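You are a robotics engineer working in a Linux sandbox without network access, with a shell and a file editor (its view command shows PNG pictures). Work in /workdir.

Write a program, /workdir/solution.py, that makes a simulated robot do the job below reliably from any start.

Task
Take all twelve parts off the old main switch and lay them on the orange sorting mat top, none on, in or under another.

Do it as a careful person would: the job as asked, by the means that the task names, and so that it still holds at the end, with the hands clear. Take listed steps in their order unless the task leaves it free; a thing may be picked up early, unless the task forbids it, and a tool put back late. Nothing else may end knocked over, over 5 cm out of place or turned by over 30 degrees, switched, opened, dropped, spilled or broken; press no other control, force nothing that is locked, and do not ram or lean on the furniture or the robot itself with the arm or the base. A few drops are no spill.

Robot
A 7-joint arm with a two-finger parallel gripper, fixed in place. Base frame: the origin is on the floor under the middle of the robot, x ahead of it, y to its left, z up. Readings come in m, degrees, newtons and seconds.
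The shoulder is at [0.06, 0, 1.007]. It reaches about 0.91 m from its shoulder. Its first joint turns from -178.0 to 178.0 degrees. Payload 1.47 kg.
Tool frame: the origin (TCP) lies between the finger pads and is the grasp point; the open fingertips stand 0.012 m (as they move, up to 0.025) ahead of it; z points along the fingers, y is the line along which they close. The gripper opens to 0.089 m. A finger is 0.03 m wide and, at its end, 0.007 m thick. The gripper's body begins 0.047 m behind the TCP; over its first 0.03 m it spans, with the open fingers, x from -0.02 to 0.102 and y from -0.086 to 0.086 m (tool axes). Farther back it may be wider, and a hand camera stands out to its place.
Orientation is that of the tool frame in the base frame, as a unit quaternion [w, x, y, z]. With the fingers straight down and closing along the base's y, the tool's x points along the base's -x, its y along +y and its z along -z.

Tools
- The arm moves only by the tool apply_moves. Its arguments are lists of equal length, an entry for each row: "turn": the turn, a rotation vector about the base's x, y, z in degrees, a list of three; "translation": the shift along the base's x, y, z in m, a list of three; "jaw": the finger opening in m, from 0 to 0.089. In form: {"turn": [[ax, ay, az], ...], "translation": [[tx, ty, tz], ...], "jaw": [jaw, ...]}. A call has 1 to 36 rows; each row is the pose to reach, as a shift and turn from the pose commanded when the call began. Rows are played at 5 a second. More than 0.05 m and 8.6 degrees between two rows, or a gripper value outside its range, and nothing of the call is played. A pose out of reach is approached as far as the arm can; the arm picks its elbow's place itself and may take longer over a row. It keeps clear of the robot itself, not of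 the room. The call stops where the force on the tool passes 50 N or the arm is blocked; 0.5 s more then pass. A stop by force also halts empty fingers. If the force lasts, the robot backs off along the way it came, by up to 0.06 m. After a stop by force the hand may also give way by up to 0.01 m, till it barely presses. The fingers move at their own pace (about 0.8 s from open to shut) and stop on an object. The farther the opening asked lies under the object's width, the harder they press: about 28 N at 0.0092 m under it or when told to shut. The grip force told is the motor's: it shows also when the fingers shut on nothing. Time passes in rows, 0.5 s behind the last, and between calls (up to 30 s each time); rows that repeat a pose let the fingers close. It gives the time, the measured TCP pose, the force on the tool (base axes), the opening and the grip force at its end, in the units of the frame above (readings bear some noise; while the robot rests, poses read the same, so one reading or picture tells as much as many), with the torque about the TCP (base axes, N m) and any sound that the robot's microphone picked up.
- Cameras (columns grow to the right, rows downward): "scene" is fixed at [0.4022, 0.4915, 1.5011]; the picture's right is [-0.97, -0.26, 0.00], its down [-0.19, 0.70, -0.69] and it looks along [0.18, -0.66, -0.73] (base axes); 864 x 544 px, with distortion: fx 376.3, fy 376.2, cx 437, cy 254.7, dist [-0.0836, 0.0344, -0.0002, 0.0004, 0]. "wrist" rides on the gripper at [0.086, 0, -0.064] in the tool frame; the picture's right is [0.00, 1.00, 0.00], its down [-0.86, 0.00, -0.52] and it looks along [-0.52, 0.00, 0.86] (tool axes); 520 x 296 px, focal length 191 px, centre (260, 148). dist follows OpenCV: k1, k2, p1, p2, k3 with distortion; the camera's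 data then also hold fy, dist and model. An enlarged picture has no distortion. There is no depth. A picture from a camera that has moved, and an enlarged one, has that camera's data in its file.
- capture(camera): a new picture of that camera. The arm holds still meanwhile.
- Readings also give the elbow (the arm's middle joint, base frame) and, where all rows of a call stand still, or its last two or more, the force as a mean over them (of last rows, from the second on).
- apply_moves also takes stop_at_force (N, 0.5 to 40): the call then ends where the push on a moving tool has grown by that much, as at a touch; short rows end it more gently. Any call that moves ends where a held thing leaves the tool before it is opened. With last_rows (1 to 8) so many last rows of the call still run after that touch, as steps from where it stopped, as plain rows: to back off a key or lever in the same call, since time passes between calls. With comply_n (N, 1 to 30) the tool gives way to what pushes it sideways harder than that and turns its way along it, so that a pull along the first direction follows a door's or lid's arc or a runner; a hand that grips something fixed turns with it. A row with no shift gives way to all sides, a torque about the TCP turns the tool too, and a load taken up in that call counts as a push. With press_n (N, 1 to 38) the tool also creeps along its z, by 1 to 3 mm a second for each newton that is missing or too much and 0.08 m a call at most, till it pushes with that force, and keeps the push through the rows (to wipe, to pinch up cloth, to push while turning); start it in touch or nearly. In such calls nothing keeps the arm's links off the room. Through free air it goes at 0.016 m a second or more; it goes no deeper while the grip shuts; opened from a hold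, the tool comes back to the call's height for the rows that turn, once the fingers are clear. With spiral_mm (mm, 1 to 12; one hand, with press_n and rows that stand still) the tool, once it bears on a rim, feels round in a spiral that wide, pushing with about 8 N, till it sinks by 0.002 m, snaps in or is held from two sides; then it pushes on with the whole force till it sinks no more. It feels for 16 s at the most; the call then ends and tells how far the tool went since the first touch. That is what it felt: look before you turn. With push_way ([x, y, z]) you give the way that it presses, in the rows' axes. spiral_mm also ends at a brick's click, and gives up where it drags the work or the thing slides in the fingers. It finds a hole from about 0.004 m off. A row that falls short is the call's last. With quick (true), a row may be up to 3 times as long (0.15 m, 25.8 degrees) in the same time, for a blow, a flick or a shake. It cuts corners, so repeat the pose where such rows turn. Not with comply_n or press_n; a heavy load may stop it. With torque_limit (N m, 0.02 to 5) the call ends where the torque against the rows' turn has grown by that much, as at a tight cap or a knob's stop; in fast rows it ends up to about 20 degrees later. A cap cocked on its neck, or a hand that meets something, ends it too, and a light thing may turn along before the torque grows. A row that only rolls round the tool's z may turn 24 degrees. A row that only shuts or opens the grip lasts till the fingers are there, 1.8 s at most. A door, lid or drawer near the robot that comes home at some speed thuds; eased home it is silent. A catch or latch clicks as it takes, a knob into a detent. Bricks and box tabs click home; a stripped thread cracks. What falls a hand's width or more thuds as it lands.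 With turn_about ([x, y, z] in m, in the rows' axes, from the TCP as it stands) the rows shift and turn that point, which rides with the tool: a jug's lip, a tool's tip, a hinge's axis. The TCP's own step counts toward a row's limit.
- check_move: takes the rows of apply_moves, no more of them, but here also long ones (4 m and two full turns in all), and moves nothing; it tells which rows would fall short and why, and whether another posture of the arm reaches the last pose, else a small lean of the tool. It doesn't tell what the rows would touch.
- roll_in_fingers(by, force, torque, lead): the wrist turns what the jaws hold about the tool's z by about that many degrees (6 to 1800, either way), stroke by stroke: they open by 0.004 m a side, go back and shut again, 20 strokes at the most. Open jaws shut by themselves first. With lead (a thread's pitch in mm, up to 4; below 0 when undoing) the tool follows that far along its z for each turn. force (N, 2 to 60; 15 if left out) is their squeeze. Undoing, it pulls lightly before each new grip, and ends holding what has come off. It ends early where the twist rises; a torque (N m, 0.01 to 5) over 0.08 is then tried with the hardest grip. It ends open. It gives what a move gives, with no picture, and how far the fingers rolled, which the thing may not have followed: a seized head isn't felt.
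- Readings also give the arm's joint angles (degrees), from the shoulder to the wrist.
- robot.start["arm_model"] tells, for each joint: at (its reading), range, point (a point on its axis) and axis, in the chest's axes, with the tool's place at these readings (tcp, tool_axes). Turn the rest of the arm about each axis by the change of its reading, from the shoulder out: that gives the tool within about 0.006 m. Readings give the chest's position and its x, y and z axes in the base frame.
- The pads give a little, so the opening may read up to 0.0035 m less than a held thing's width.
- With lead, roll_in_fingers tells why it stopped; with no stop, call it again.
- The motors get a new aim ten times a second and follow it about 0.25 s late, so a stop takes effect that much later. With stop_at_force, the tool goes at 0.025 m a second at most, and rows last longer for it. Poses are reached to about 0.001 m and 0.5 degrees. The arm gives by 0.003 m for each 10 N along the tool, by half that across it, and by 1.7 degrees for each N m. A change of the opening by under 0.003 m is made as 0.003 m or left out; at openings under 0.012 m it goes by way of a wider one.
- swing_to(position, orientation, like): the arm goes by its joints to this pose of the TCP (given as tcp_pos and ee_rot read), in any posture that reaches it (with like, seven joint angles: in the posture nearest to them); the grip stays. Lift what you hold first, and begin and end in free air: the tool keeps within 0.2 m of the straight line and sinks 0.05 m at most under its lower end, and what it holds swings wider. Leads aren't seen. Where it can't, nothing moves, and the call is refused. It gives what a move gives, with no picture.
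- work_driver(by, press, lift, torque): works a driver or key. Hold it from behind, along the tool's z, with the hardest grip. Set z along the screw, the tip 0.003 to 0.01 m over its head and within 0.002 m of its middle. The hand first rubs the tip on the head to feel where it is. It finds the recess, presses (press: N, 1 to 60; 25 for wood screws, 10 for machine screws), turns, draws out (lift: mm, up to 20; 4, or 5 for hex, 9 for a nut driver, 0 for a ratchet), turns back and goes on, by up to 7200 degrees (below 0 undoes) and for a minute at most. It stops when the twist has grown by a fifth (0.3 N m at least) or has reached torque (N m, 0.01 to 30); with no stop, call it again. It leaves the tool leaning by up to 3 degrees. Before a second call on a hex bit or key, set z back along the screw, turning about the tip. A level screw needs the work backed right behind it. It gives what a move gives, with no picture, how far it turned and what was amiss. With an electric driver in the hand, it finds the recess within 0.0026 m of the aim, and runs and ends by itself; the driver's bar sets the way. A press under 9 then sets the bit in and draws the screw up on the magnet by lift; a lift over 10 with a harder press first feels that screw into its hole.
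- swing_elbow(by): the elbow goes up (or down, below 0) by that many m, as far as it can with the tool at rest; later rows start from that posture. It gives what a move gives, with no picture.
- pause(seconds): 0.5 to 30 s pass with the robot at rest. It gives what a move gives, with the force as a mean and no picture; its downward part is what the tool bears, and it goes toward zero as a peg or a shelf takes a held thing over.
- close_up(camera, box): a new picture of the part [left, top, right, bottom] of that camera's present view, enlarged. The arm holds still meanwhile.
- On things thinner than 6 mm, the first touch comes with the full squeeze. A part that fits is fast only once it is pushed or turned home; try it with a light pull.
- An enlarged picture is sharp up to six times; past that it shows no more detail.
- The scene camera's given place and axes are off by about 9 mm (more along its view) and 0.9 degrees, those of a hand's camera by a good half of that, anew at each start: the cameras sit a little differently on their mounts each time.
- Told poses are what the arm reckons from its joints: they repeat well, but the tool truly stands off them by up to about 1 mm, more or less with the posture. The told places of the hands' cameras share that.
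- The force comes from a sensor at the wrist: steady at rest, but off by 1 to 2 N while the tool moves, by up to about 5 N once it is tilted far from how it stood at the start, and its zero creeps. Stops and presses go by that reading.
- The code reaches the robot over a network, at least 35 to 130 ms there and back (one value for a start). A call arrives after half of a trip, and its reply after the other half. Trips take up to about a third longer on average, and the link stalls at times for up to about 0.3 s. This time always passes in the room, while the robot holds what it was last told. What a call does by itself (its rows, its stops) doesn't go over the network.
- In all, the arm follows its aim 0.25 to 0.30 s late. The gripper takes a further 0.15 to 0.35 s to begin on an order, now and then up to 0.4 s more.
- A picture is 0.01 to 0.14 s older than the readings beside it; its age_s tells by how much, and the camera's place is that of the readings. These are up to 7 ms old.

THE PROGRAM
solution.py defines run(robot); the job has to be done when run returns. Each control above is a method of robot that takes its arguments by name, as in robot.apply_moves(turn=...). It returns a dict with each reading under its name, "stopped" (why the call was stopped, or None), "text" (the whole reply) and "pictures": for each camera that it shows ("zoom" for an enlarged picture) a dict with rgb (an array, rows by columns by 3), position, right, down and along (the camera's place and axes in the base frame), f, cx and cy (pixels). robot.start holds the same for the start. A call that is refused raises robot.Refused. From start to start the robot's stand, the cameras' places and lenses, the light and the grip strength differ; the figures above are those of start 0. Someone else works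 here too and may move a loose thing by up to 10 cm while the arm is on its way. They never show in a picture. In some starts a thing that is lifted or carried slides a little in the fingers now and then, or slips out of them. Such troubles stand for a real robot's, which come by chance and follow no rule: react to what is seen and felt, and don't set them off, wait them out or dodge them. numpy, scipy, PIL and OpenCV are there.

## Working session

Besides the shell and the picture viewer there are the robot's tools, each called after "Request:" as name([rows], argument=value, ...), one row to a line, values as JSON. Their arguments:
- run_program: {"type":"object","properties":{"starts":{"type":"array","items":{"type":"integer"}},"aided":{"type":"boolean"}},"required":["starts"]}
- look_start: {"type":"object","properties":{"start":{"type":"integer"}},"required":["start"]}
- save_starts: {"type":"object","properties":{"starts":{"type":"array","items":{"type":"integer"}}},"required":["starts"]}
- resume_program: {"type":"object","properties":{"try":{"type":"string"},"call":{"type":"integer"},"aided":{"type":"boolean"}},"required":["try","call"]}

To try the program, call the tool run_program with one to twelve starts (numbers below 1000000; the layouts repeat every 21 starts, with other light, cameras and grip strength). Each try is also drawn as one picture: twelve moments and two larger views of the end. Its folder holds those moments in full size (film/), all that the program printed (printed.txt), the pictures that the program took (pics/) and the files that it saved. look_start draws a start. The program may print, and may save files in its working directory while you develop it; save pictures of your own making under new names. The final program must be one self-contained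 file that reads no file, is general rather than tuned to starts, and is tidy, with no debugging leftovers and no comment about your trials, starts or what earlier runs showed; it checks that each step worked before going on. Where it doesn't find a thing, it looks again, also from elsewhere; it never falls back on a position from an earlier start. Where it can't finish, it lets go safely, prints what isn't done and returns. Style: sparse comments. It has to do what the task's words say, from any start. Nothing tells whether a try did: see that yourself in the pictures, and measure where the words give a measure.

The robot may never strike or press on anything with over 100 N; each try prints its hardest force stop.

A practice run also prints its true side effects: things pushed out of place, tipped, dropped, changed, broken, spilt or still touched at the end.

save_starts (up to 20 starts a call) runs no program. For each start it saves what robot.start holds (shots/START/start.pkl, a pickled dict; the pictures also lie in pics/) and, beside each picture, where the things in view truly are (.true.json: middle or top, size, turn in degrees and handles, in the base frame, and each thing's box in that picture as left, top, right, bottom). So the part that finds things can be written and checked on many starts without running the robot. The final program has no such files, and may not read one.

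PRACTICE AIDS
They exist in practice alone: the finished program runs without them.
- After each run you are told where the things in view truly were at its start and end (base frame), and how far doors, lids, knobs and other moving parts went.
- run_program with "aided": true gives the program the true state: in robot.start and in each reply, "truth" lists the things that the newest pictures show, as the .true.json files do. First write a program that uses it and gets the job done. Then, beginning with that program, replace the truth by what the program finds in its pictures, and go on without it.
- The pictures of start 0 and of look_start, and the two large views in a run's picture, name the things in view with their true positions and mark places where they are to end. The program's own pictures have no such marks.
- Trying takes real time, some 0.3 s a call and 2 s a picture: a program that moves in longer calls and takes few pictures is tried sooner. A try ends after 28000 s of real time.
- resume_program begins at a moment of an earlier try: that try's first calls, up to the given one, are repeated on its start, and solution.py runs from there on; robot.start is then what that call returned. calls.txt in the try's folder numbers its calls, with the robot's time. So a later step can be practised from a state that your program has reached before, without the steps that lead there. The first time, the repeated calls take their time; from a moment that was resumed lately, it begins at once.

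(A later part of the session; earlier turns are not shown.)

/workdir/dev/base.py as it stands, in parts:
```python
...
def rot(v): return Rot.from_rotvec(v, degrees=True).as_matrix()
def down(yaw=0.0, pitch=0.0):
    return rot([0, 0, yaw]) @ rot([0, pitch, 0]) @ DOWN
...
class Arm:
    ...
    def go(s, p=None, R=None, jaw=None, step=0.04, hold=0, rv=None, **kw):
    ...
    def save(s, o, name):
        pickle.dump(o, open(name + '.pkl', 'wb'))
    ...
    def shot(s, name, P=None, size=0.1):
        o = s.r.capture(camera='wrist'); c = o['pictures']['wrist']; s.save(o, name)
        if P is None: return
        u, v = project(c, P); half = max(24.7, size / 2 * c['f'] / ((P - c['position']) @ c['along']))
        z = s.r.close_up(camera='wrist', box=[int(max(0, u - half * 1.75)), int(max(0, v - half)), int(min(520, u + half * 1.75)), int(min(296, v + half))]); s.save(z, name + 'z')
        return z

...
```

Request:
run_program(starts=[1], aided=true)

```text
start 1: the program ran to its end; ended at 92 s after 76 calls; force stops 0; side effects: ms driver is still touched; picture: runs/004_start1/film.png
truly, at the start (base frame, m): orange sorting mat top top [0.615, -0.335, 0.754], turned -90.0 degrees; steel strap middle [0.63, -0.05, 0.81], turned -90.0 degrees; brass terminal middle [0.603, -0.02, 0.781], turned -90.0 degrees; brass terminal middle [0.603, -0.05, 0.781], turned -90.0 degrees; brass terminal middle [0.603, -0.08, 0.781], turned -90.0 degrees; brass terminal middle [0.657, -0.02, 0.781], turned -90.0 degrees; brass terminal middle [0.657, -0.05, 0.781], turned -90.0 degrees; brass terminal middle [0.657, -0.08, 0.781], turned -90.0 degrees; copper bridge middle [0.63, -0.02, 0.788], turned -90.0 degrees; copper bridge middle [0.63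, -0.05, 0.788], turned -90.0 degrees; copper bridge middle [0.63, -0.08, 0.788], turned -90.0 degrees; strap screw middle [0.63, 0.003, 0.808], turned -90.0 degrees; strap screw middle [0.63, -0.103, 0.808], turned -90.0 degrees; yellow cross screwdriver middle [0.633, 0.126, 0.862], turned -109.0 degrees; casing middle [0.762, 0.49, 0.759], turned -95.0 degrees
truly, at the end (base frame, m): orange sorting mat top top [0.615, -0.335, 0.754], turned -90.0 degrees; steel strap middle [0.63, -0.05, 0.81], turned -90.0 degrees; brass terminal middle [0.603, -0.02, 0.781], turned -90.0 degrees; brass terminal middle [0.603, -0.05, 0.781], turned -90.0 degrees; brass terminal middle [0.603, -0.08, 0.781], turned -90.0 degrees; brass terminal middle [0.657, -0.02, 0.781], turned -90.0 degrees; brass terminal middle [0.657, -0.05, 0.781], turned -90.0 degrees; brass terminal middle [0.657, -0.08, 0.781], turned -90.0 degrees; copper bridge middle [0.63, -0.02, 0.788], turned -90.0 degrees; copper bridge middle [0.63, -0.05, 0.788], turned -90.0 degrees; copper bridge middle [0.63, -0.08, 0.788], turned -90.0 degrees; strap screw middle [0.63, 0.003, 0.808], turned -90.0 degrees; strap screw middle [0.63, -0.103, 0.808], turned -90.0 degrees; yellow cross screwdriver middle [0.637, 0.135, 0.973], turned -81.0 degrees
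ng', 'centre': [0.762, 0.49, 0.759], 'size': [0.07, 0.042, 0.018], 'yaw': -95.0, 'tilt': 0, 'foot_top_z': [0.75, 0.768]}]
go [0.6363 0.1367 1.0488] -> [0.6368, 0.1364, 1.0484] [0.029, 1.0, 0.004, -0.01] F [0.1, 0.0, -1.1] w 0.0296 24.8 stop None t 91.0 [27.3, 27.4, -18.8, 67.8, 5.5, 87.7, 9.5]
go [0.6368 0.1364 1.0484] -> [0.6366, 0.137, 1.0483] [0.001, 1.0, -0.002, 0.003] F [0.2, 0.3, -1.3] w 0.0296 24.7 stop None t 91.8 [26.7, 24.8, -18.5, 72.1, 7.6, 84.0, 9.2]
[{'name': 'orange sorting mat top', 'top': [0.615, -0.335, 0.754], 'size': [0.32, 0.27], 'yaw': -90.0}, {'name': 'steel strap', 'centre': [0.63, -0.05, 0.81], 'size': [0.124, 0.016, 0.008], 'yaw': -90.0, 'tilt': 0, 'foot_top_z': [0.806, 0.814]}, {'name': 'brass terminal', 'centre': [0.603, -0.02, 0.781], 'size': [0.014, 0.016, 0.022], 'yaw': -90.0, 'tilt': 0, 'foot_top_z': [0.77, 0.792]}, {'name': 'brass terminal', 'centre': [0.603, -0.05, 0.781], 'size': [0.014, 0.016, 0.022], 'yaw': -90.0, 'tilt': 0, 'foot_top_z': [0.77, 0.792]}, {'name': 'brass terminal', 'centre': [0.603, -0.08, 0.781], 'size': [0.014, 0.016, 0.022], 'yaw': -90.0, 'tilt': 0, 'foot_top_z': [0.77, 0.792]}, {'name': 'brass terminal', 'centre': [0.657, -0.02, 0.781], 'size': [0.014, 0.016, 0.022], 'yaw': -90.0, 'tilt': 0, 'foot_top_z': [0.77, 0.792]}, {'name': 'brass terminal', 'centre': [0.657, -0.05, 0.781], 'size': [0.014, 0.016, 0.022], 'yaw': -90.0, 'tilt': 0, 'foot_top_z': [0.77, 0.792]}, {'name': 'brass terminal', 'centre': [0.657, -0.08, 0.781], 'size': [0.014, 0.016, 0.022], 'yaw': -90.0, 'tilt': 0, 'foot_top_z': [0.77, 0.792]}, {'name': 'copper bridge', 'centre': [0.63, -0.02, 0.788], 'size': [0.012, 0.066, 0.035], 'yaw': -90.0, 'tilt': 0, 'foot_top_z': [0.77, 0.805]}, {'name': 'copper bridge', 'centre': [0.63, -0.05, 0.788], 'size': [0.012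, 0.066, 0.035], 'yaw': -90.0, 'tilt': 0, 'foot_top_z': [0.77, 0.805]}, {'name': 'copper bridge', 'centre': [0.63, -0.08, 0.788], 'size': [0.012, 0.066, 0.035], 'yaw': -90.0, 'tilt': 0, 'foot_top_z': [0.77, 0.805]}, {'name': 'strap screw', 'centre': [0.63, 0.003, 0.808], 'size': [0.011, 0.011, 0.02], 'yaw': -90.0, 'tilt': 0, 'foot_top_z': [0.798, 0.818]}, {'name': 'strap screw', 'centre': [0.63, -0.103, 0.808], 'size': [0.011, 0.011, 0.02], 'yaw': -90.0, 'tilt': 0, 'foot_top_z': [0.798, 0.818]}, {'name': 'yellow cross screwdriver', 'centre': [0.637, 0.135, 0.973], 'size': [0.204, 0.034, 0.031], 'yaw': -81.0, 'tilt': 88, 'foot_top_z': [0.871, 1.076], 'handles': [[0.636, 0.137, 1.03]]}]
```

```bash
cd /workdir; R=runs/004_start1; grep -E '^(go|tcp_pos|contact|stop|[A-Z])' $R/printed.txt | cut -c1-260; python3 -c "
import pickle
for n in ('g0','g1z','g2z'):
    print([t for t in pickle.load(open('$R/'+n+'.pkl','rb'))['truth'] if 'driver' in t['name']])
"
cat > dev/show.py <<'EOF'
import sys,pickle,numpy as np
from PIL import Image
out=sys.argv[1]; cols=int(sys.argv[2]); sc=float(sys.argv[3]); R=sys.argv[4]
ims=[Image.fromarray(np.asarray(list(pickle.load(open(f'{R}/{n}.pkl','rb'))['pictures'].values())[0]['rgb'])) for n in sys.argv[5:]]
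ims=[i.resize((int(i.width*sc),int(i.height*sc)),Image.LANCZOS) for i in ims]
w=max(i.width for i in ims);h=max(i.height for i in ims)
W=Image.new('RGB',(w*cols,h*((len(ims)+cols-1)//cols)))
for k,i in enumerate(ims): W.paste(i,(w*(k%cols),h*(k//cols)))
W.save(out)
EOF
python3 dev/show.py m.png 3 1 $R mat j0 j15 s0z s1z s2z s3z s4z d0z d1z d2z g0 g1z g2 g2z
```

```text
go [0.4824 0.2285 1.08  ] -> [0.4824, 0.2283, 1.0799] [0.001, 1.0, 0.0, 0.002] F [0.0, -0.2, -0.1] w 0.0888 0.1 stop None t 5.5 [20.7, 0.2, 7.8, 98.2, -0.2, 81.5, 28.5]
go [ 0.615 -0.335  1.   ] -> [0.6144, -0.3349, 0.9997] [-0.002, 1.0, 0.002, -0.001] F [0.3, -0.2, -0.5] w 0.0888 0.0 stop None t 9.2 [-21.9, 39.6, -16.7, 56.7, 10.7, 85.2, -36.1]
go [ 0.615 -0.335  0.8  ] -> [0.615, -0.3346, 0.8] [0.002, 1.0, -0.002, 0.0] F [-0.2, 0.1, -0.7] w 0.0888 0.1 stop None t 11.1 [-19.0, 46.6, -17.0, 78.7, 14.5, 56.7, -38.7]
go [ 0.615  -0.3346  0.8   ] -> [0.6153, -0.3348, 0.8004] [0.003, 1.0, -0.002, 0.0] F [-0.1, 0.1, -0.2] w 0.0888 0.1 stop None t 11.9 [-19.0, 46.6, -17.0, 78.7, 14.5, 56.6, -38.7]
go [ 0.615 -0.335  0.785] -> [0.6152, -0.3351, 0.7852] [-0.003, 1.0, -0.002, -0.003] F [0.3, 0.3, -0.2] w 0.0888 0.0 stop None t 12.9 [-19.6, 48.4, -16.4, 78.1, 14.9, 56.0, -39.0]
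go [ 0.615 -0.335  0.76 ] -> [0.6152, -0.3355, 0.7664] [-0.002, 1.0, -0.002, -0.002] F [-0.7, 1.1, 1.2] w 0.0888 0.6 stop stopped in row 23: the force on the tool changed by as much as was asked; the commanded pose now lies on the row's line, as far along as t
tcp_pos: [0.6152, -0.3355, 0.7664]
contact_force: [-0.7, 1.1, 1.2]
stopped in row 23: the force on the tool changed by as much as was asked; the commanded pose now lies on the row's line, as far along as the tool got
tcp_pos: [0.6152, -0.3357, 0.7665]
contact_force: [-0.5, 1.1, 1.2]
go [ 0.615 -0.335  0.79 ] -> [0.6149, -0.335, 0.7907] [-0.001, 1.0, 0.003, 0.003] F [-0.1, 0.0, -0.3] w 0.0888 0.1 stop None t 20.2 [-19.7, 47.2, -16.1, 79.2, 14.6, 55.3, -39.5]
go [ 0.6149 -0.335   0.7907] -> [0.6145, -0.335, 0.79] [-0.001, 1.0, 0.003, 0.003] F [0.0, 0.3, -0.1] w 0.06 0.0 stop None t 21.6 [-19.7, 47.3, -16.1, 79.2, 14.7, 55.3, -39.5]
go [ 0.615 -0.335  0.785] -> [0.6156, -0.3353, 0.7852] [0.003, 1.0, -0.002, -0.003] F [0.1, 0.2, 0.1] w 0.06 0.0 stop None t 22.5 [-19.3, 48.3, -16.4, 78.4, 14.3, 55.6, -38.5]
go [ 0.615 -0.335  0.76 ] -> [0.6152, -0.3343, 0.7753] [0.002, 1.0, -0.002, -0.003] F [-0.3, 0.5, 0.6] w 0.06 0.6 stop stopped in row 13: the force on the tool changed by as much as was asked; the commanded pose now lies on the row's line, as far along as the 
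tcp_pos: [0.6152, -0.3343, 0.7753]
contact_force: [-0.3, 0.5, 0.6]
stopped in row 13: the force on the tool changed by as much as was asked; the commanded pose now lies on the row's line, as far along as the tool got
tcp_pos: [0.6152, -0.3344, 0.7753]
contact_force: [0.0, 0.4, 0.4]
go [ 0.615 -0.335  0.79 ] -> [0.615, -0.3359, 0.7907] [-0.001, 1.0, 0.003, 0.002] F [0.0, 0.1, -0.2] w 0.06 0.1 stop None t 27.9 [-19.9, 47.4, -16.0, 79.0, 14.5, 55.4, -39.5]
go [ 0.615  -0.3359  0.7907] -> [0.615, -0.3349, 0.7899] [-0.001, 1.0, 0.003, 0.002] F [0.2, 0.0, -0.1] w 0.04 0.1 stop None t 29.1 [-19.8, 47.3, -16.0, 79.1, 14.5, 55.4, -39.4]
go [ 0.615 -0.335  0.785] -> [0.6152, -0.3353, 0.7848] [-0.002, 1.0, -0.002, -0.002] F [0.3, -0.2, -0.3] w 0.04 0.1 stop None t 29.9 [-19.8, 48.3, -16.0, 78.2, 14.5, 55.8, -38.8]
go [ 0.615 -0.335  0.76 ] -> [0.615, -0.3351, 0.7785] [-0.002, 1.0, -0.002, -0.002] F [0.0, 0.4, 0.7] w 0.04 0.1 stop stopped in row 9: the force on the tool changed by as much as was asked; the commanded pose now lies on the row's line, as far along as the to
tcp_pos: [0.615, -0.3351, 0.7785]
contact_force: [0.0, 0.4, 0.7]
stopped in row 9: the force on the tool changed by as much as was asked; the commanded pose now lies on the row's line, as far along as the tool got
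tcp_pos: [0.6151, -0.3353, 0.7785]
contact_force: [0.1, 0.3, 0.1]
go [ 0.615 -0.335  0.79 ] -> [0.6146, -0.3349, 0.7893] [0.003, 1.0, -0.002, 0.001] F [0.3, -0.2, -0.1] w 0.04 0.1 stop None t 34.5 [-19.5, 47.3, -16.2, 79.4, 14.2, 55.0, -38.6]
go [ 0.6146 -0.3349  0.7893] -> [0.6148, -0.335, 0.7897] [0.003, 1.0, -0.002, 0.002] F [0.2, -0.2, -0.1] w 0.0248 0.0 stop None t 35.9 [-19.5, 47.3, -16.2, 79.4, 14.2, 55.0, -38.6]
go [ 0.615 -0.335  0.785] -> [0.6147, -0.3352, 0.7852] [-0.002, 1.0, 0.003, -0.002] F [0.0, -0.1, -0.2] w 0.0248 0.1 stop None t 36.7 [-20.0, 48.1, -15.8, 78.4, 14.3, 55.7, -39.2]
go [ 0.615 -0.335  0.76 ] -> [0.6149, -0.335, 0.7794] [-0.002, 1.0, 0.003, -0.002] F [-0.3, 0.2, 0.6] w 0.0248 0.1 stop stopped in row 9: the force on the tool changed by as much as was asked; the commanded pose now lies on the row's line, as far along as the 
tcp_pos: [0.6149, -0.335, 0.7794]
contact_force: [-0.3, 0.2, 0.6]
stopped in row 9: the force on the tool changed by as much as was asked; the commanded pose now lies on the row's line, as far along as the tool got
tcp_pos: [0.615, -0.3351, 0.7794]
contact_force: [-0.2, 0.1, 0.1]
go [ 0.615 -0.335  0.79 ] -> [0.6154, -0.335, 0.7898] [-0.001, 1.0, -0.002, 0.003] F [0.1, -0.2, -0.1] w 0.0248 0.1 stop None t 41.2 [-19.9, 47.4, -15.8, 79.0, 14.4, 55.4, -38.9]
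go [ 0.6154 -0.335   0.7898] -> [0.6153, -0.3352, 0.7898] [-0.001, 1.0, -0.002, 0.003] F [0.0, -0.3, -0.2] w 0.0147 0.1 stop None t 42.7 [-19.9, 47.4, -15.8, 79.0, 14.4, 55.4, -38.9]
go [ 0.615 -0.335  0.785] -> [0.6152, -0.3345, 0.7856] [0.003, 1.0, 0.003, -0.003] F [0.0, -0.3, 0.1] w 0.0147 0.0 stop None t 43.5 [-19.6, 48.0, -15.9, 78.7, 13.9, 55.3, -38.8]
go [ 0.615 -0.335  0.76 ] -> [0.6149, -0.3347, 0.7796] [0.002, 1.0, 0.003, -0.003] F [0.2, -0.1, 0.2] w 0.0147 0.1 stop stopped in row 7: the force on the tool changed by as much as was asked; the commanded pose now lies on the row's line, as far along as the 
tcp_pos: [0.6149, -0.3347, 0.7796]
contact_force: [0.2, -0.1, 0.2]
stopped in row 7: the force on the tool changed by as much as was asked; the commanded pose now lies on the row's line, as far along as the tool got
tcp_pos: [0.6149, -0.3347, 0.7796]
contact_force: [0.1, 0.0, -0.1]
go [ 0.615 -0.335  0.79 ] -> [0.6148, -0.3354, 0.7893] [-0.001, 1.0, -0.002, 0.003] F [0.3, 0.3, -0.3] w 0.0147 0.0 stop None t 47.6 [-20.1, 47.4, -15.7, 79.0, 14.3, 55.4, -38.8]
go [ 0.6148 -0.3354  0.7893] -> [0.6149, -0.3354, 0.7894] [-0.001, 1.0, -0.002, 0.003] F [0.4, 0.2, -0.2] w 0.0 20.9 stop None t 48.8 [-20.0, 47.4, -15.7, 79.0, 14.3, 55.3, -38.8]
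go [ 0.615 -0.335  0.785] -> [0.6153, -0.3345, 0.7854] [0.002, 1.0, -0.002, -0.003] F [0.5, 0.1, 0.3] w 0.0 21.1 stop None t 49.7 [-19.6, 48.1, -15.9, 78.6, 13.9, 55.4, -38.3]
go [ 0.615 -0.335  0.76 ] -> [0.6151, -0.3345, 0.7784] [0.002, 1.0, -0.002, -0.003] F [-0.5, 0.0, 0.2] w 0.0 20.5 stop stopped in row 10: the force on the tool changed by as much as was asked; the commanded pose now lies on the row's line, as far along as the 
tcp_pos: [0.6151, -0.3345, 0.7784]
contact_force: [-0.5, 0.0, 0.2]
stopped in row 10: the force on the tool changed by as much as was asked; the commanded pose now lies on the row's line, as far along as the tool got
tcp_pos: [0.6152, -0.3345, 0.7784]
contact_force: [-0.4, 0.0, 0.2]
go [ 0.615 -0.335  0.79 ] -> [0.6143, -0.3352, 0.789] [-0.001, 1.0, 0.003, 0.003] F [0.0, 0.3, -0.2] w 0.0 21.4 stop None t 54.3 [-20.2, 47.3, -15.5, 79.2, 14.1, 55.2, -39.3]
go [ 0.615 -0.335  0.92 ] -> [0.615, -0.3357, 0.9217] [0.0, 1.0, -0.002, 0.0] F [0.5, 0.4, 0.2] w 0.0888 0.0 stop None t 55.9 [-20.4, 39.6, -16.8, 69.8, 11.1, 72.2, -36.7]
go [ 0.6033 -0.05    0.9271] -> [0.6038, -0.0499, 0.9268] [0.0, 0.996, 0.003, 0.086] F [0.0, -0.4, -0.3] w 0.0888 0.0 stop None t 58.1 [4.4, 10.2, -10.4, 114.3, 3.9, 45.8, -8.5]
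go [ 0.63   -0.0233  0.9271] -> [0.6298, -0.0227, 0.9266] [-0.059, -0.702, 0.707, -0.061] F [0.2, 0.2, -0.2] w 0.0888 0.0 stop None t 61.3 [18.3, 22.2, -20.1, 96.7, -2.5, 62.2, 91.1]
go [ 0.5648 -0.05    0.9109] -> [0.5648, -0.0507, 0.9113] [0.0, 0.965, 0.001, 0.261] F [-0.1, 0.0, -0.3] w 0.0888 0.1 stop None t 64.8 [15.0, -2.5, -20.2, 142.7, 10.9, 9.6, -15.8]
go [ 0.6654 -0.05    0.9248] -> [0.6659, -0.0499, 0.9237] [0.002, 0.985, 0.001, -0.174] F [-0.2, 0.1, -0.4] w 0.0888 0.0 stop None t 67.2 [2.1, 58.2, -18.4, 35.3, 12.3, 107.7, -9.1]
go [ 0.63   -0.0953  0.9213] -> [0.6294, -0.095, 0.9225] [-0.153, 0.691, -0.69, -0.152] F [0.5, 0.2, 0.0] w 0.0888 0.0 stop None t 70.5 [4.1, 32.0, -30.1, 85.8, 38.8, 80.1, 54.6]
go [ 0.63 -0.05  1.03] -> [0.6304, -0.0494, 1.0301] [-0.001, 1.0, 0.0, -0.002] F [0.0, -0.3, -0.4] w 0.0888 0.0 stop None t 73.8 [11.2, 20.3, -20.5, 81.5, 7.2, 79.7, -9.4]
go [0.714 0.13  1.01 ] -> [0.7138, 0.1292, 1.0094] [0.001, 1.0, -0.001, 0.0] F [0.4, -0.3, -0.7] w 0.0888 0.0 stop None t 75.6 [16.7, 47.6, -13.8, 41.0, 10.1, 92.2, 7.8]
go [0.634 0.05  1.01 ] -> [0.6342, 0.0496, 1.0101] [0.0, 0.708, -0.706, 0.0] F [0.0, 0.1, 0.1] w 0.0888 0.0 stop None t 78.9 [31.3, 22.9, -33.6, 83.9, 12.8, 77.1, 86.8]
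go [0.634 0.13  1.01 ] -> [0.6345, 0.1302, 1.0097] [0.001, 1.0, -0.001, 0.0] F [0.6, 0.1, -0.3] w 0.0888 0.0 stop None t 82.1 [25.8, 23.6, -17.0, 79.8, 6.7, 77.6, 8.8]
go [0.6354 0.1341 0.9989] -> [0.6348, 0.1347, 0.9997] [0.025, 1.0, -0.001, -0.009] F [0.2, -0.2, 0.0] w 0.0595 0.1 stop None t 83.7 [26.9, 25.6, -17.1, 78.3, 4.7, 78.7, 10.4]
go [0.6344 0.131  0.939 ] -> [0.6344, 0.1306, 0.9385] [0.025, 1.0, -0.001, -0.01] F [0.1, 0.1, 0.2] w 0.0595 0.2 stop None t 85.7 [29.0, 27.0, -19.3, 86.8, 6.4, 69.3, 9.2]
go [0.6344 0.1306 0.9385] -> [0.6342, 0.1311, 0.9383] [0.023, 1.0, -0.001, -0.009] F [0.0, 0.7, -0.2] w 0.0301 25.5 stop None t 87.8 [28.9, 26.9, -19.2, 87.0, 6.6, 69.2, 9.1]
go [0.6363 0.1367 1.0488] -> [0.6368, 0.1364, 1.0484] [0.029, 1.0, 0.004, -0.01] F [0.1, 0.0, -1.1] w 0.0296 24.8 stop None t 91.0 [27.3, 27.4, -18.8, 67.8, 5.5, 87.7, 9.5]
go [0.6368 0.1364 1.0484] -> [0.6366, 0.137, 1.0483] [0.001, 1.0, -0.002, 0.003] F [0.2, 0.3, -1.3] w 0.0296 24.7 stop None t 91.8 [26.7, 24.8, -18.5, 72.1, 7.6, 84.0, 9.2]
[{'name': 'yellow cross screwdriver', 'centre': [0.633, 0.126, 0.862], 'size': [0.204, 0.034, 0.031], 'yaw': -109.0, 'tilt': 87, 'foot_top_z': [0.759, 0.965], 'handles': [[0.634, 0.13, 0.919]]}]
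[{'name': 'yellow cross screwdriver', 'centre': [0.633, 0.126, 0.862], 'size': [0.204, 0.034, 0.031], 'yaw': -107.0, 'tilt': 86, 'foot_top_z': [0.759, 0.966], 'handles': [[0.634, 0.131, 0.919]]}]
[{'name': 'yellow cross screwdriver', 'centre': [0.637, 0.135, 0.973], 'size': [0.204, 0.034, 0.031], 'yaw': -81.0, 'tilt': 88, 'foot_top_z': [0.871, 1.076], 'handles': [[0.636, 0.137, 1.03]]}]
```

View /workdir/m.png

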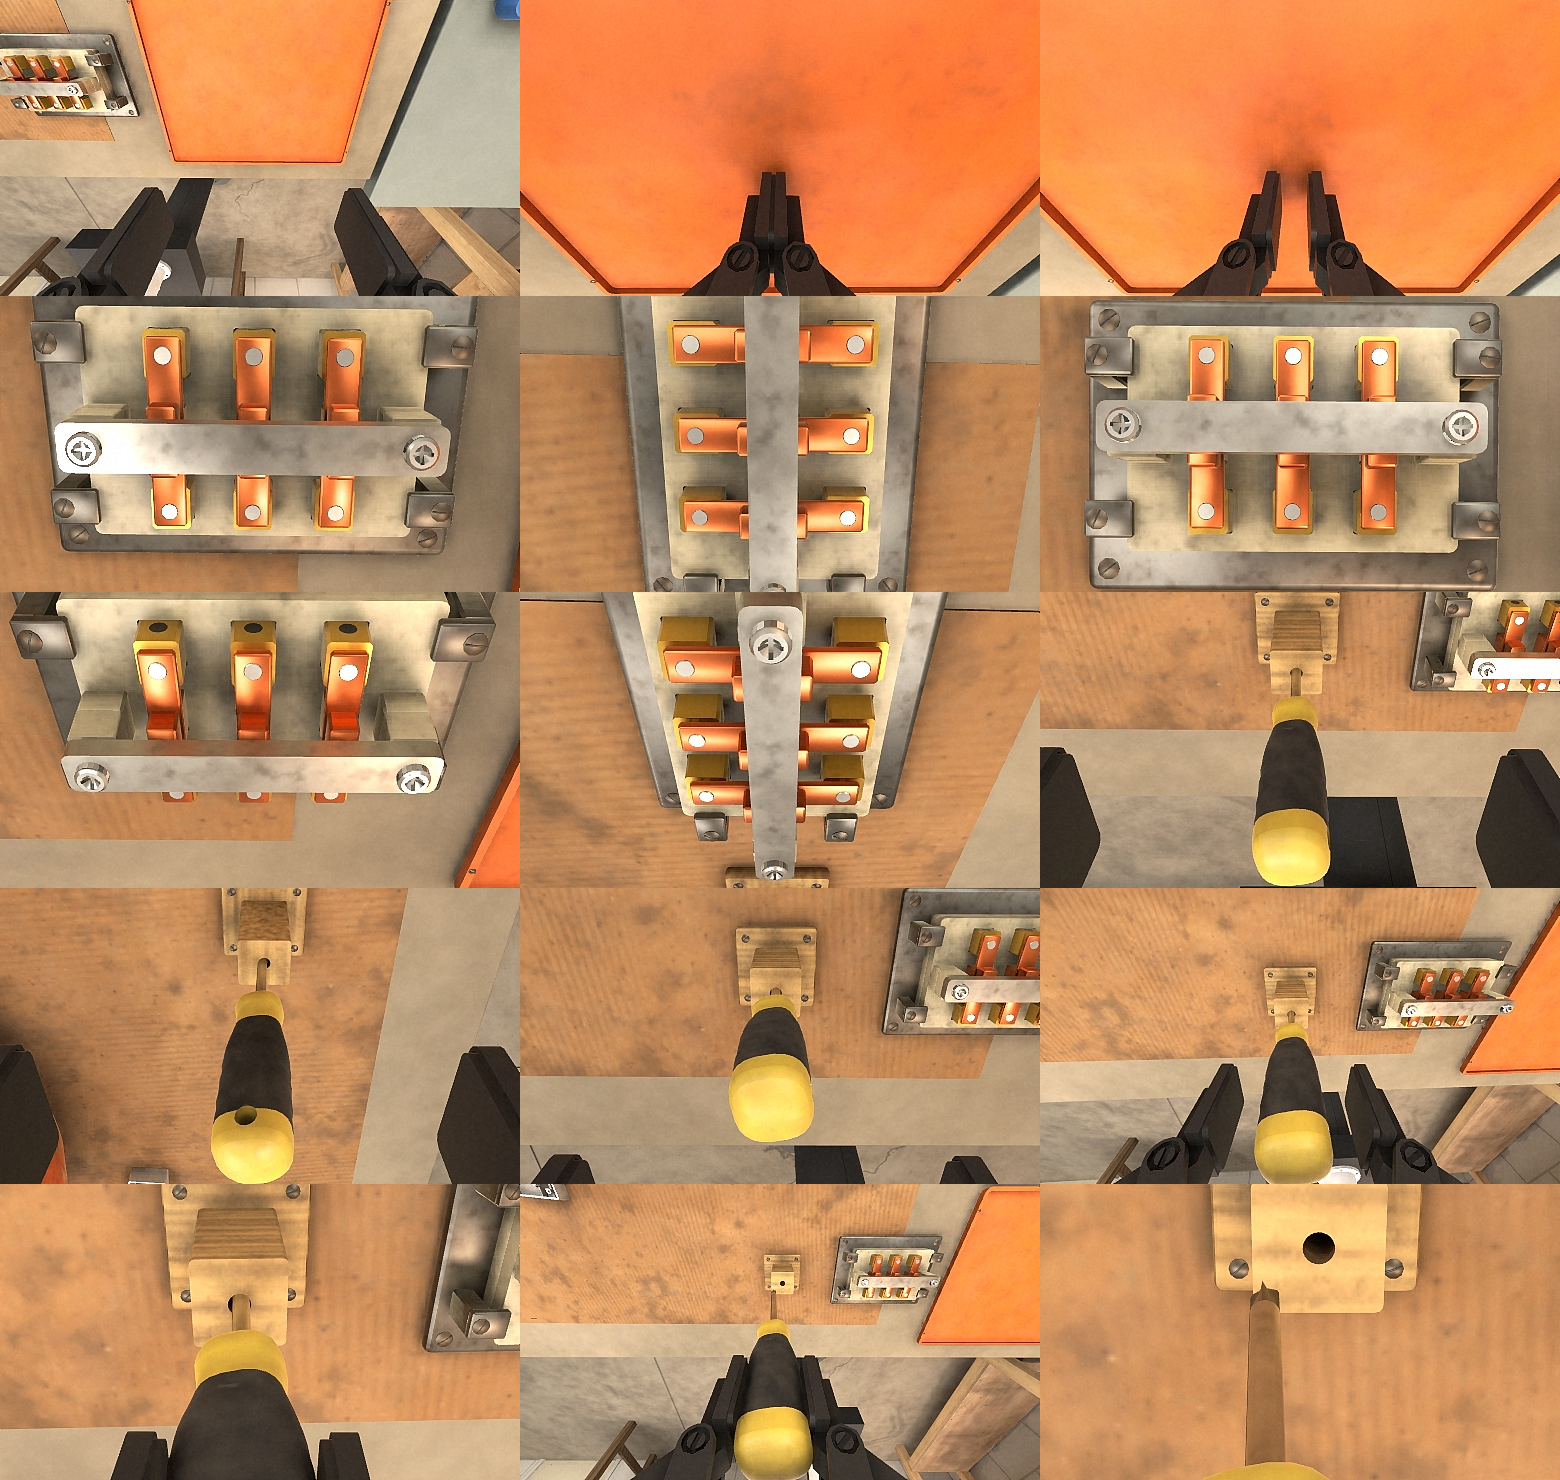

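```bash
cd /workdir; cat > dev/vis0.py <<'EOF'
import numpy as np, cv2, pickle, itertools
from scipy.optimize import least_squares
from scipy.spatial.transform import Rotation as Rot
def load(R,n): return list(pickle.load(open(f'{R}/{n}.pkl','rb'))['pictures'].values())[0]
class Cam:
    def __init__(s,c,cal=np.zeros(6)):
        A=np.stack([c['right'],c['down'],c['along']],1); U,_,V=np.linalg.svd(A); A=U@V
        s.p=c['position']+A@cal[:3]; s.A=A@Rot.from_rotvec(cal[3:6]).as_matrix(); s.f=c['f']*(1+(cal[6] if len(cal)>6 else 0)); s.c=np.array([c['cx'],c['cy']])-0.5; s.rgb=np.asarray(c['rgb'])
    def proj(s,P):
        d=(np.asarray(P,float)-s.p)@s.A; return s.c+s.f*d[...,:2]/d[...,2:]
    def ray(s,uv):
        uv=np.asarray(uv,float); d=np.concatenate([(uv-s.c)/s.f,np.ones(uv.shape[:-1]+(1,))],-1)@s.A.T; return d/np.linalg.norm(d,axis=-1,keepdims=True)
    def at(s,uv,z):
        d=s.ray(uv); return s.p+d*((z-s.p[2])/d[...,2:])
def rivets(rgb):
    im=cv2.GaussianBlur(rgb.astype(np.float32),(0,0),0.8)
    sat=(im[...,0]-im[...,2])/(im[...,0]+1)
    n,l,st,ce=cv2.connectedComponentsWithStats((sat<0.3).astype(np.uint8),connectivity=4)
    return np.array([ce[i] for i in range(1,n) if 100<st[i,4]<700 and st[i,4]>0.7*st[i,2]*st[i,3] and 0.7<st[i,2]/st[i,3]<1.45])
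if __name__=='__main__':
    R='runs/004_start1'
    S=np.array([0.63,-0.05,0.796]); G=np.array([[x,y,0] for x in(-.027,.027) for y in (-.03,0,.03)])
    obs=[]
    for RR,n in [(R,f's{i}z') for i in range(5)]+[('runs/003_start1',n+'z') for n in 'abcd']:
        c=load(RR,n); r=rivets(np.asarray(c['rgb'])); pr=Cam(c).proj(S+G)
        for k in range(6):
            if len(r)==0: continue
            d=np.linalg.norm(r-pr[k],axis=1)
            if d.min()<25: obs.append((c,k,r[d.argmin()],n))
    print(len(obs))
    def res(x): return np.concatenate([Cam(c,x[:7]).proj(x[7:].reshape(6,3)[k])-uv for c,k,uv,n in obs])
    s=least_squares(res,np.r_[np.zeros(7),(S+G).ravel()],x_scale=1e-3,loss='soft_l1')
    print(s.x[:3]*1000,np.degrees(s.x[3:6]),s.x[6]); print(s.x[7:].reshape(6,3).round(4))
    for o,r in zip(obs,res(s.x).reshape(-1,2)): print(o[3],o[1],r.round(2))
    np.save('dev/cal1.npy',s.x[:7])
EOF
python3 dev/vis0.py
```

```text
35
[3.68263883 3.43293841 9.28654719] [ 0.01215406 -0.08338479 -0.2552143 ] -0.0073818947966902805
[[ 0.6022 -0.0802  0.7961]
 [ 0.6021 -0.0499  0.7961]
 [ 0.6021 -0.0198  0.7969]
 [ 0.6565 -0.0802  0.7961]
 [ 0.6565 -0.0499  0.796 ]
 [ 0.6559 -0.0199  0.7979]]
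s0z 0 [-0.23  0.16]
s0z 1 [-0.07  0.05]
s0z 2 [-0.33  0.5 ]
s0z 3 [0.19 0.11]
s0z 4 [-0.06 -0.01]
s0z 5 [-0.39  2.28]
s1z 0 [-0.09  0.6 ]
s1z 1 [0.15 0.45]
s1z 2 [0.2  1.06]
s1z 3 [0.23 0.52]
s1z 4 [0.25 0.46]
s1z 5 [1.14 1.76]
s2z 0 [ 0.75 -0.59]
s2z 1 [ 0.37 -0.63]
s2z 2 [ 0.35 -0.88]
s2z 3 [ 0.68 -0.68]
s2z 4 [ 0.63 -0.56]
s2z 5 [ 0.34 -0.33]
s3z 3 [-0.88  0.36]
s3z 4 [-0.81  0.39]
s4z 2 [  2.18 -30.02]
s4z 3 [-0.63 -0.39]
s4z 4 [-0.41 -0.45]
s4z 5 [ -3.2  -28.23]
az 0 [-0.08 -0.18]
az 1 [ 0.02 -0.12]
az 2 [0.02 1.09]
az 3 [ 0.01 -0.49]
az 4 [-0.25 -0.43]
az 5 [-0.22  0.77]
bz 0 [-0.16 -0.4 ]
bz 1 [-0.21 -0.31]
cz 3 [-0.09 -0.05]
cz 4 [-0.1   0.04]
cz 5 [-0.01  0.05]
```

```bash
cd /workdir; cat > dev/t1.py <<'EOF'
from vis0 import *
R='runs/004_start1'
S=np.array([0.63,-0.05,0.796]); G=np.array([[x,y,0] for x in(-.027,.027) for y in (-.03,0,.03)])
obs=[]; cal=np.load('dev/cal1.npy')
for RR,n in [(R,f's{i}z') for i in range(5)]+[('runs/003_start1',n+'z') for n in 'abcd']:
    c=load(RR,n); r=rivets(np.asarray(c['rgb'])); pr=Cam(c,cal).proj(S+G)
    for k in range(6):
        if len(r)==0: continue
        d=np.linalg.norm(r-pr[k],axis=1)
        if d.min()<8: obs.append((c,k,r[d.argmin()],n))
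print(len(obs))
for nc in (7,6):
    def res(x): return np.concatenate([Cam(c,x[:nc]).proj(x[7:].reshape(6,3)[k])-uv for c,k,uv,n in obs])
    s=least_squares(res,np.r_[np.zeros(7),(S+G).ravel()],x_scale=1e-3,loss='soft_l1')
    print(s.x[:3]*1000,np.degrees(s.x[3:6]),s.x[6],np.std(res(s.x))); print(s.x[7:].reshape(6,3).round(4))
np.save('dev/cal1.npy',s.x[:6])
EOF
PYTHONPATH=dev python3 dev/t1.py;  python3 dev/show.py m.png 2 1.6 runs/004_start1 d0z d1z g1z g2z
```

```text
Traceback (most recent call last):
  File "/workdir/dev/t1.py", line 1, in <module>
    from vis0 import *
  File "/workdir/dev/vis0.py", line 1, in <module>
    import numpy as np, cv2, pickle, itertools
ModuleNotFoundError: No module named 'cv2'
```

View /workdir/m.png

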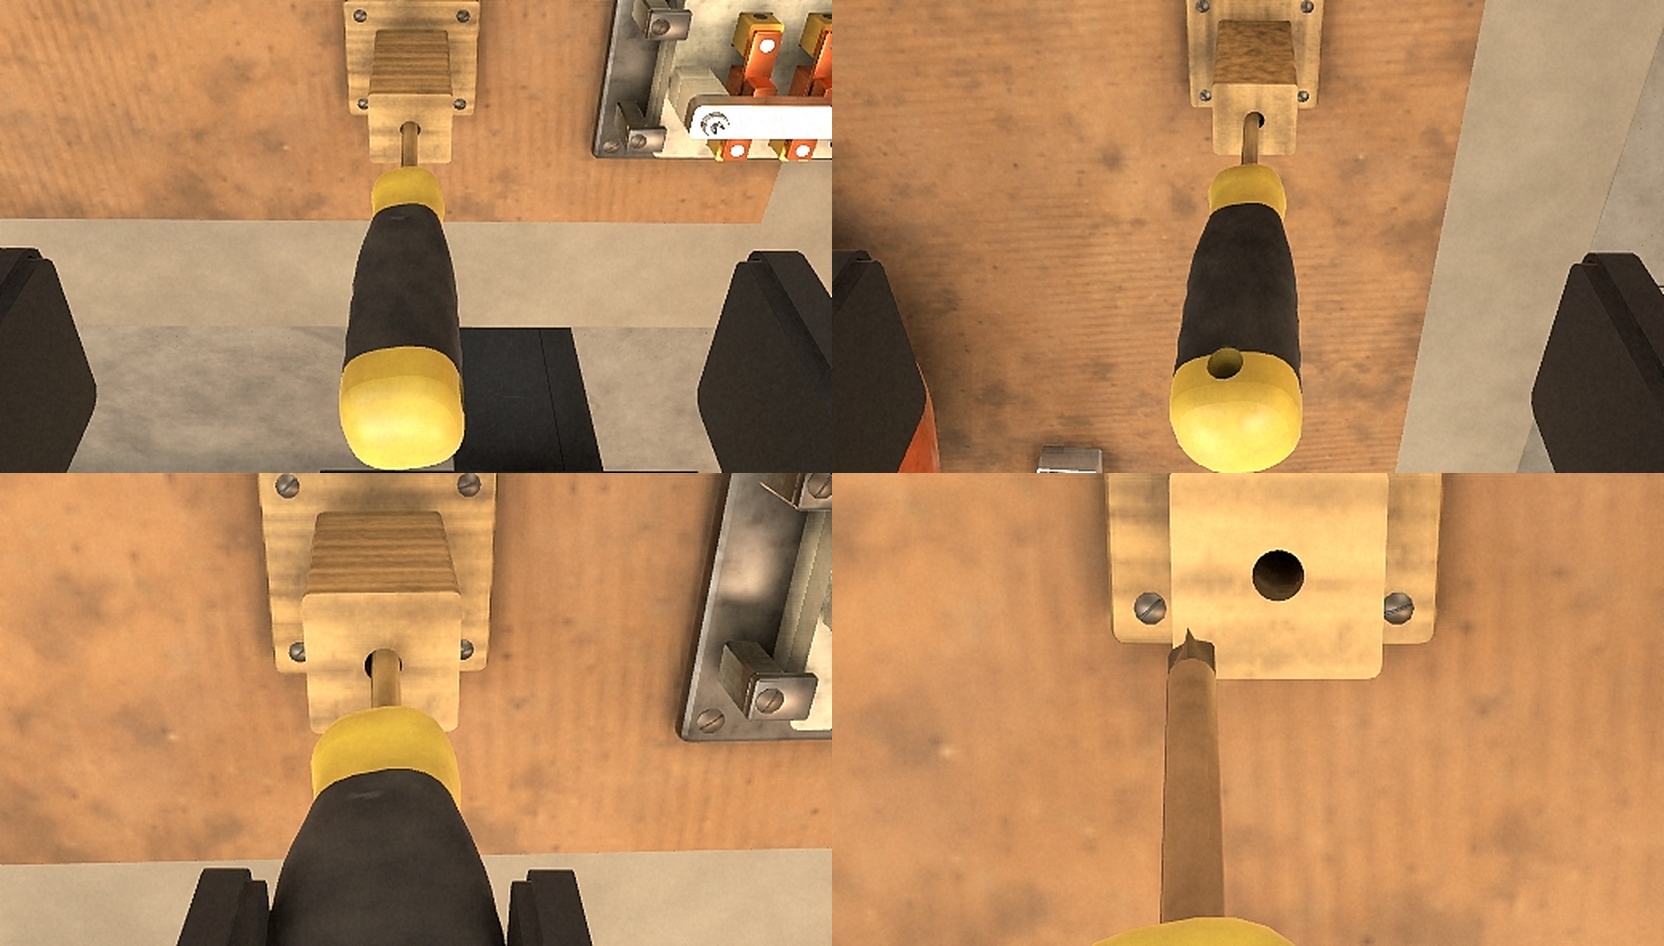

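```bash
cd /workdir; python3 dev/t1.py; cat > dev/t2.py <<'EOF'
from vis0 import *
R='runs/004_start1'; cal=np.load('dev/cal1.npy')
def tri(*L):
    A=np.zeros((3,3));b=np.zeros(3)
    for n,uv in L:
        c=Cam(load(R,n),cal); d=c.ray(np.array(uv)); M=np.eye(3)-np.outer(d,d); A+=M; b+=M@c.p
    return np.linalg.solve(A,b).round(4)
k=1.6
def a(u,v): return ('d0z',(u/k,v/k))
def b(u,v): return ('d1z',((u-832)/k,v/k))
def g1(u,v): return ('g1z',(u/k,(v-473)/k))
def g2(u,v): return ('g2z',((u-832)/k,(v-473)/k))
print('hole',tri(a(410,130),b(1254,121),g1(383,665),g2(1278,575)))
print('cap',tri(a(402,408),b(1236,412)))
print('collar',tri(a(408,195),b(1248,195)))
c=Cam(load(R,'g2z'),cal)
print('tip',c.at(g2(1189,629)[1],0.871), c.at(g2(1192,645)[1],0.871),c.at(g2(1192,900)[1],0.95))
print('hole',c.at(g2(1252,575)[1],0.83),c.at(g2(1304,575)[1],0.83),c.at(g2(1170,575)[1],0.83),c.at(g2(1384,575)[1],0.83))
print(c.p,c.f,c.c, load(R,'g2z')['right'])
EOF
python3 dev/t2.py
```

```text
34
[3.71114258 3.34643205 9.79179079] [ 0.05518988 -0.06829803 -0.4027079 ] -0.005778923209216955 0.3536129062738108
[[ 0.6024 -0.0802  0.7956]
 [ 0.6022 -0.05    0.7956]
 [ 0.602  -0.0198  0.7955]
 [ 0.6565 -0.08    0.796 ]
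 [ 0.6564 -0.0499  0.7959]
 [ 0.6564 -0.0197  0.7954]]
[3.71049855 3.34758117 9.16694717] [ 0.07880268 -0.0731103  -0.38399522] -0.016268826274985923 0.35951390546065537
[[ 0.6024 -0.0801  0.7957]
 [ 0.6023 -0.05    0.7956]
 [ 0.6021 -0.0199  0.7956]
 [ 0.6565 -0.0799  0.796 ]
 [ 0.6564 -0.0499  0.7959]
 [ 0.6564 -0.0197  0.7955]]
hole [0.6296 0.1299 0.8209]
cap [0.6336 0.1301 0.954 ]
collar [0.6317 0.1305 0.8673]
tip [0.63723014 0.14237098 0.871     ] [0.63503602 0.14200221 0.871     ] [0.63595629 0.13927335 0.95      ]
hole [0.63255453 0.13421565 0.83      ] [0.63258907 0.12621789 0.83      ] [0.63250004 0.1468332  0.83      ] [0.63264218 0.11391912 0.83      ]
[0.71394307 0.132719   1.10860725] 1143.1 [262.5 353.7] [-0.0026 -1.     -0.0016]
```

```bash
cd /workdir; tail -14 runs/004_start1/calls.txt; cat dev/base.py > solution.py; cat >> solution.py <<'EOF'
def run(robot):
    a = Arm(robot)
    S = np.array([0.63,-0.05,0.81])
    ax = np.array([0.022, 0.0, 1]); ax /= np.linalg.norm(ax)
    R = rot(np.degrees(np.cross([0, 0, 1], ax))) @ down(0)
    G = np.array([0.6333,0.1302,0.935])
    a.go(G + ax * 0.06, R, jaw=0.05); a.go(G, R, step=0.01); a.shot('g0')
    a.go(jaw=0.0); a.shot('g1', G - ax * 0.1, 0.1)
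    a.go(G + ax * 0.10, R, step=0.01)
    a.go(R=down()); a.shot('g2', a.p - [0, 0, 0.16], 0.06)
    a.go([0.63,-0.28,1.03],down()); a.shot('g3', a.p - [0, 0, 0.16], 0.06)
    a.go([0.63,-0.28,0.96],down()); a.shot('g4', a.p - [0, 0, 0.16], 0.06)
    a.go([0.63,-0.28,0.92],down(),step=0.002,stop_at_force=3); a.shot('g5', a.p - [0, 0, 0.16], 0.06)
    a.go([0.63,-0.28,1.02],down())
    a.go([0.6295,-0.103,1.01],down()); a.shot('g6', a.p - [0, 0, 0.17], 0.06)
EOF
```

```text
63 79.1 s close_up
64 82.1 s apply_moves
65 82.2 s capture
66 82.3 s close_up
67 83.7 s apply_moves
68 85.7 s apply_moves
69 85.8 s capture
70 87.8 s apply_moves
71 87.9 s capture
72 88.0 s close_up
73 91.0 s apply_moves
74 91.8 s apply_moves
75 91.9 s capture
76 92.0 s close_up
```

Request:
resume_program(try="runs/004_start1", call=66, aided=true)

```text
start 1: the program ran to its end; ended at 105 s after 23 calls; force stops 0; side effects: ms driver is still touched; picture: runs/005_start1/film.png
truly, at the start (base frame, m): orange sorting mat top top [0.615, -0.335, 0.754], turned -90.0 degrees; steel strap middle [0.63, -0.05, 0.81], turned -90.0 degrees; brass terminal middle [0.603, -0.02, 0.781], turned -90.0 degrees; brass terminal middle [0.603, -0.05, 0.781], turned -90.0 degrees; brass terminal middle [0.603, -0.08, 0.781], turned -90.0 degrees; brass terminal middle [0.657, -0.02, 0.781], turned -90.0 degrees; brass terminal middle [0.657, -0.05, 0.781], turned -90.0 degrees; brass terminal middle [0.657, -0.08, 0.781], turned -90.0 degrees; copper bridge middle [0.63, -0.02, 0.788], turned -90.0 degrees; copper bridge middle [0.63, -0.05, 0.788], turned -90.0 degrees; copper bridge middle [0.63, -0.08, 0.788], turned -90.0 degrees; strap screw middle [0.63, 0.003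, 0.808], turned -90.0 degrees; strap screw middle [0.63, -0.103, 0.808], turned -90.0 degrees; yellow cross screwdriver middle [0.633, 0.126, 0.862], turned -109.0 degrees; casing middle [0.762, 0.49, 0.759], turned -95.0 degrees
truly, at the end (base frame, m): orange sorting mat top top [0.615, -0.335, 0.754], turned -90.0 degrees; steel strap middle [0.63, -0.05, 0.81], turned -90.0 degrees; brass terminal middle [0.603, -0.02, 0.781], turned -90.0 degrees; brass terminal middle [0.603, -0.05, 0.781], turned -90.0 degrees; brass terminal middle [0.603, -0.08, 0.781], turned -90.0 degrees; brass terminal middle [0.657, -0.02, 0.781], turned -90.0 degrees; brass terminal middle [0.657, -0.05, 0.781], turned -90.0 degrees; brass terminal middle [0.657, -0.08, 0.781], turned -90.0 degrees; copper bridge middle [0.63, -0.02, 0.788], turned -90.0 degrees; copper bridge middle [0.63, -0.05, 0.788], turned -90.0 degrees; copper bridge middle [0.63, -0.08, 0.788], turned -90.0 degrees; strap screw middle [0.63, 0.003, 0.808], turned -90.0 degrees; strap screw middle [0.63, -0.103, 0.808], turned -90.0 degrees; yellow cross screwdriver middle [0.63, -0.107, 0.937], turned -88.0 degrees; wire brush middle [0.92, -0.25, 0.77], turned -20.0 degrees
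go [0.6346 0.1302 0.995 ] -> [0.6341, 0.1296, 0.9951] [-0.002, 1.0, -0.002, -0.009] F [0.1, 0.1, 0.1] w 0.0496 0.1 stop None t 83.7 [25.4, 24.4, -16.7, 80.9, 7.4, 76.7, 8.4]
go [0.6333 0.1302 0.935 ] -> [0.6334, 0.1311, 0.9345] [-0.001, 1.0, 0.003, -0.011] F [0.3, 0.0, 0.0] w 0.0496 0.1 stop None t 85.7 [27.7, 26.4, -18.9, 88.3, 9.3, 68.1, 6.8]
go [0.6334 0.1311 0.9345] -> [0.6333, 0.1309, 0.9347] [-0.001, 1.0, 0.003, -0.011] F [0.2, 0.2, 0.0] w 0.0291 26.1 stop None t 87.8 [27.7, 26.4, -18.9, 88.3, 9.3, 68.1, 6.8]
go [0.6355 0.1302 1.035 ] -> [0.6353, 0.1299, 1.0349] [0.003, 1.0, -0.003, -0.012] F [0.4, -0.2, -2.0] w 0.0291 25.4 stop None t 90.8 [26.2, 25.8, -18.8, 72.5, 8.0, 84.5, 8.4]
go [0.6353 0.1299 1.0349] -> [0.6349, 0.1298, 1.0354] [-0.003, 1.0, 0.002, -0.002] F [0.3, -0.1, -0.9] w 0.0291 25.7 stop None t 91.7 [26.4, 24.2, -18.8, 75.1, 8.0, 82.1, 7.8]
go [ 0.63 -0.28  1.03] -> [0.6314, -0.2794, 1.0304] [0.002, 1.0, -0.002, 0.003] F [0.0, -0.6, -0.8] w 0.0291 25.9 stop None t 95.5 [-12.2, 37.4, -24.8, 56.8, 14.7, 88.1, -32.6]
go [ 0.63 -0.28  0.96] -> [0.6295, -0.2804, 0.9597] [0.0, 1.0, 0.003, -0.001] F [0.0, -0.2, -0.9] w 0.0291 26.0 stop None t 97.5 [-8.3, 36.8, -27.5, 70.4, 16.5, 76.6, -35.1]
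go [ 0.63 -0.28  0.92] -> [0.6301, -0.2801, 0.9289] [0.001, 1.0, -0.002, -0.001] F [0.0, 0.1, 0.2] w 0.0291 25.6 stop stopped in row 18: the force on the tool changed by as much as was asked; the commanded pose now lies on the row's line, as far along as the tool got t 102.0 [-7.9, 37.5, -27.0, 74.3, 16.8, 72.1, -35.0]
go [ 0.63 -0.28  1.02] -> [0.6294, -0.2803, 1.0196] [-0.002, 1.0, 0.002, 0.0] F [-0.2, -0.4, -0.8] w 0.0291 26.2 stop None t 103.6 [-11.1, 37.3, -26.5, 59.2, 15.8, 86.8, -33.9]
go [ 0.6295 -0.103   1.01  ] -> [0.629, -0.1037, 1.0101] [0.0, 1.0, -0.001, 0.001] F [0.1, -0.3, -0.6] w 0.0291 25.5 stop None t 105.2 [8.5, 21.8, -23.8, 83.4, 8.9, 76.6, -15.8]
```

```bash
cd /workdir; python3 dev/show.py m.png 3 1.1 runs/005_start1 g2z g3z g4z g5z g6z g6; python3 - <<'EOF'
import sys; sys.path.insert(0,'dev')
from vis0 import *
cal=np.load('dev/cal1.npy')
c=Cam(load('runs/005_start1','g6z'),cal)
print(c.proj([0.629, -0.1037, 1.0101-0.175]), c.proj([0.6295,-0.103,0.818]))
EOF
```

```text
[249.46856738 121.04328507] [247.38921637  93.50555171]
```

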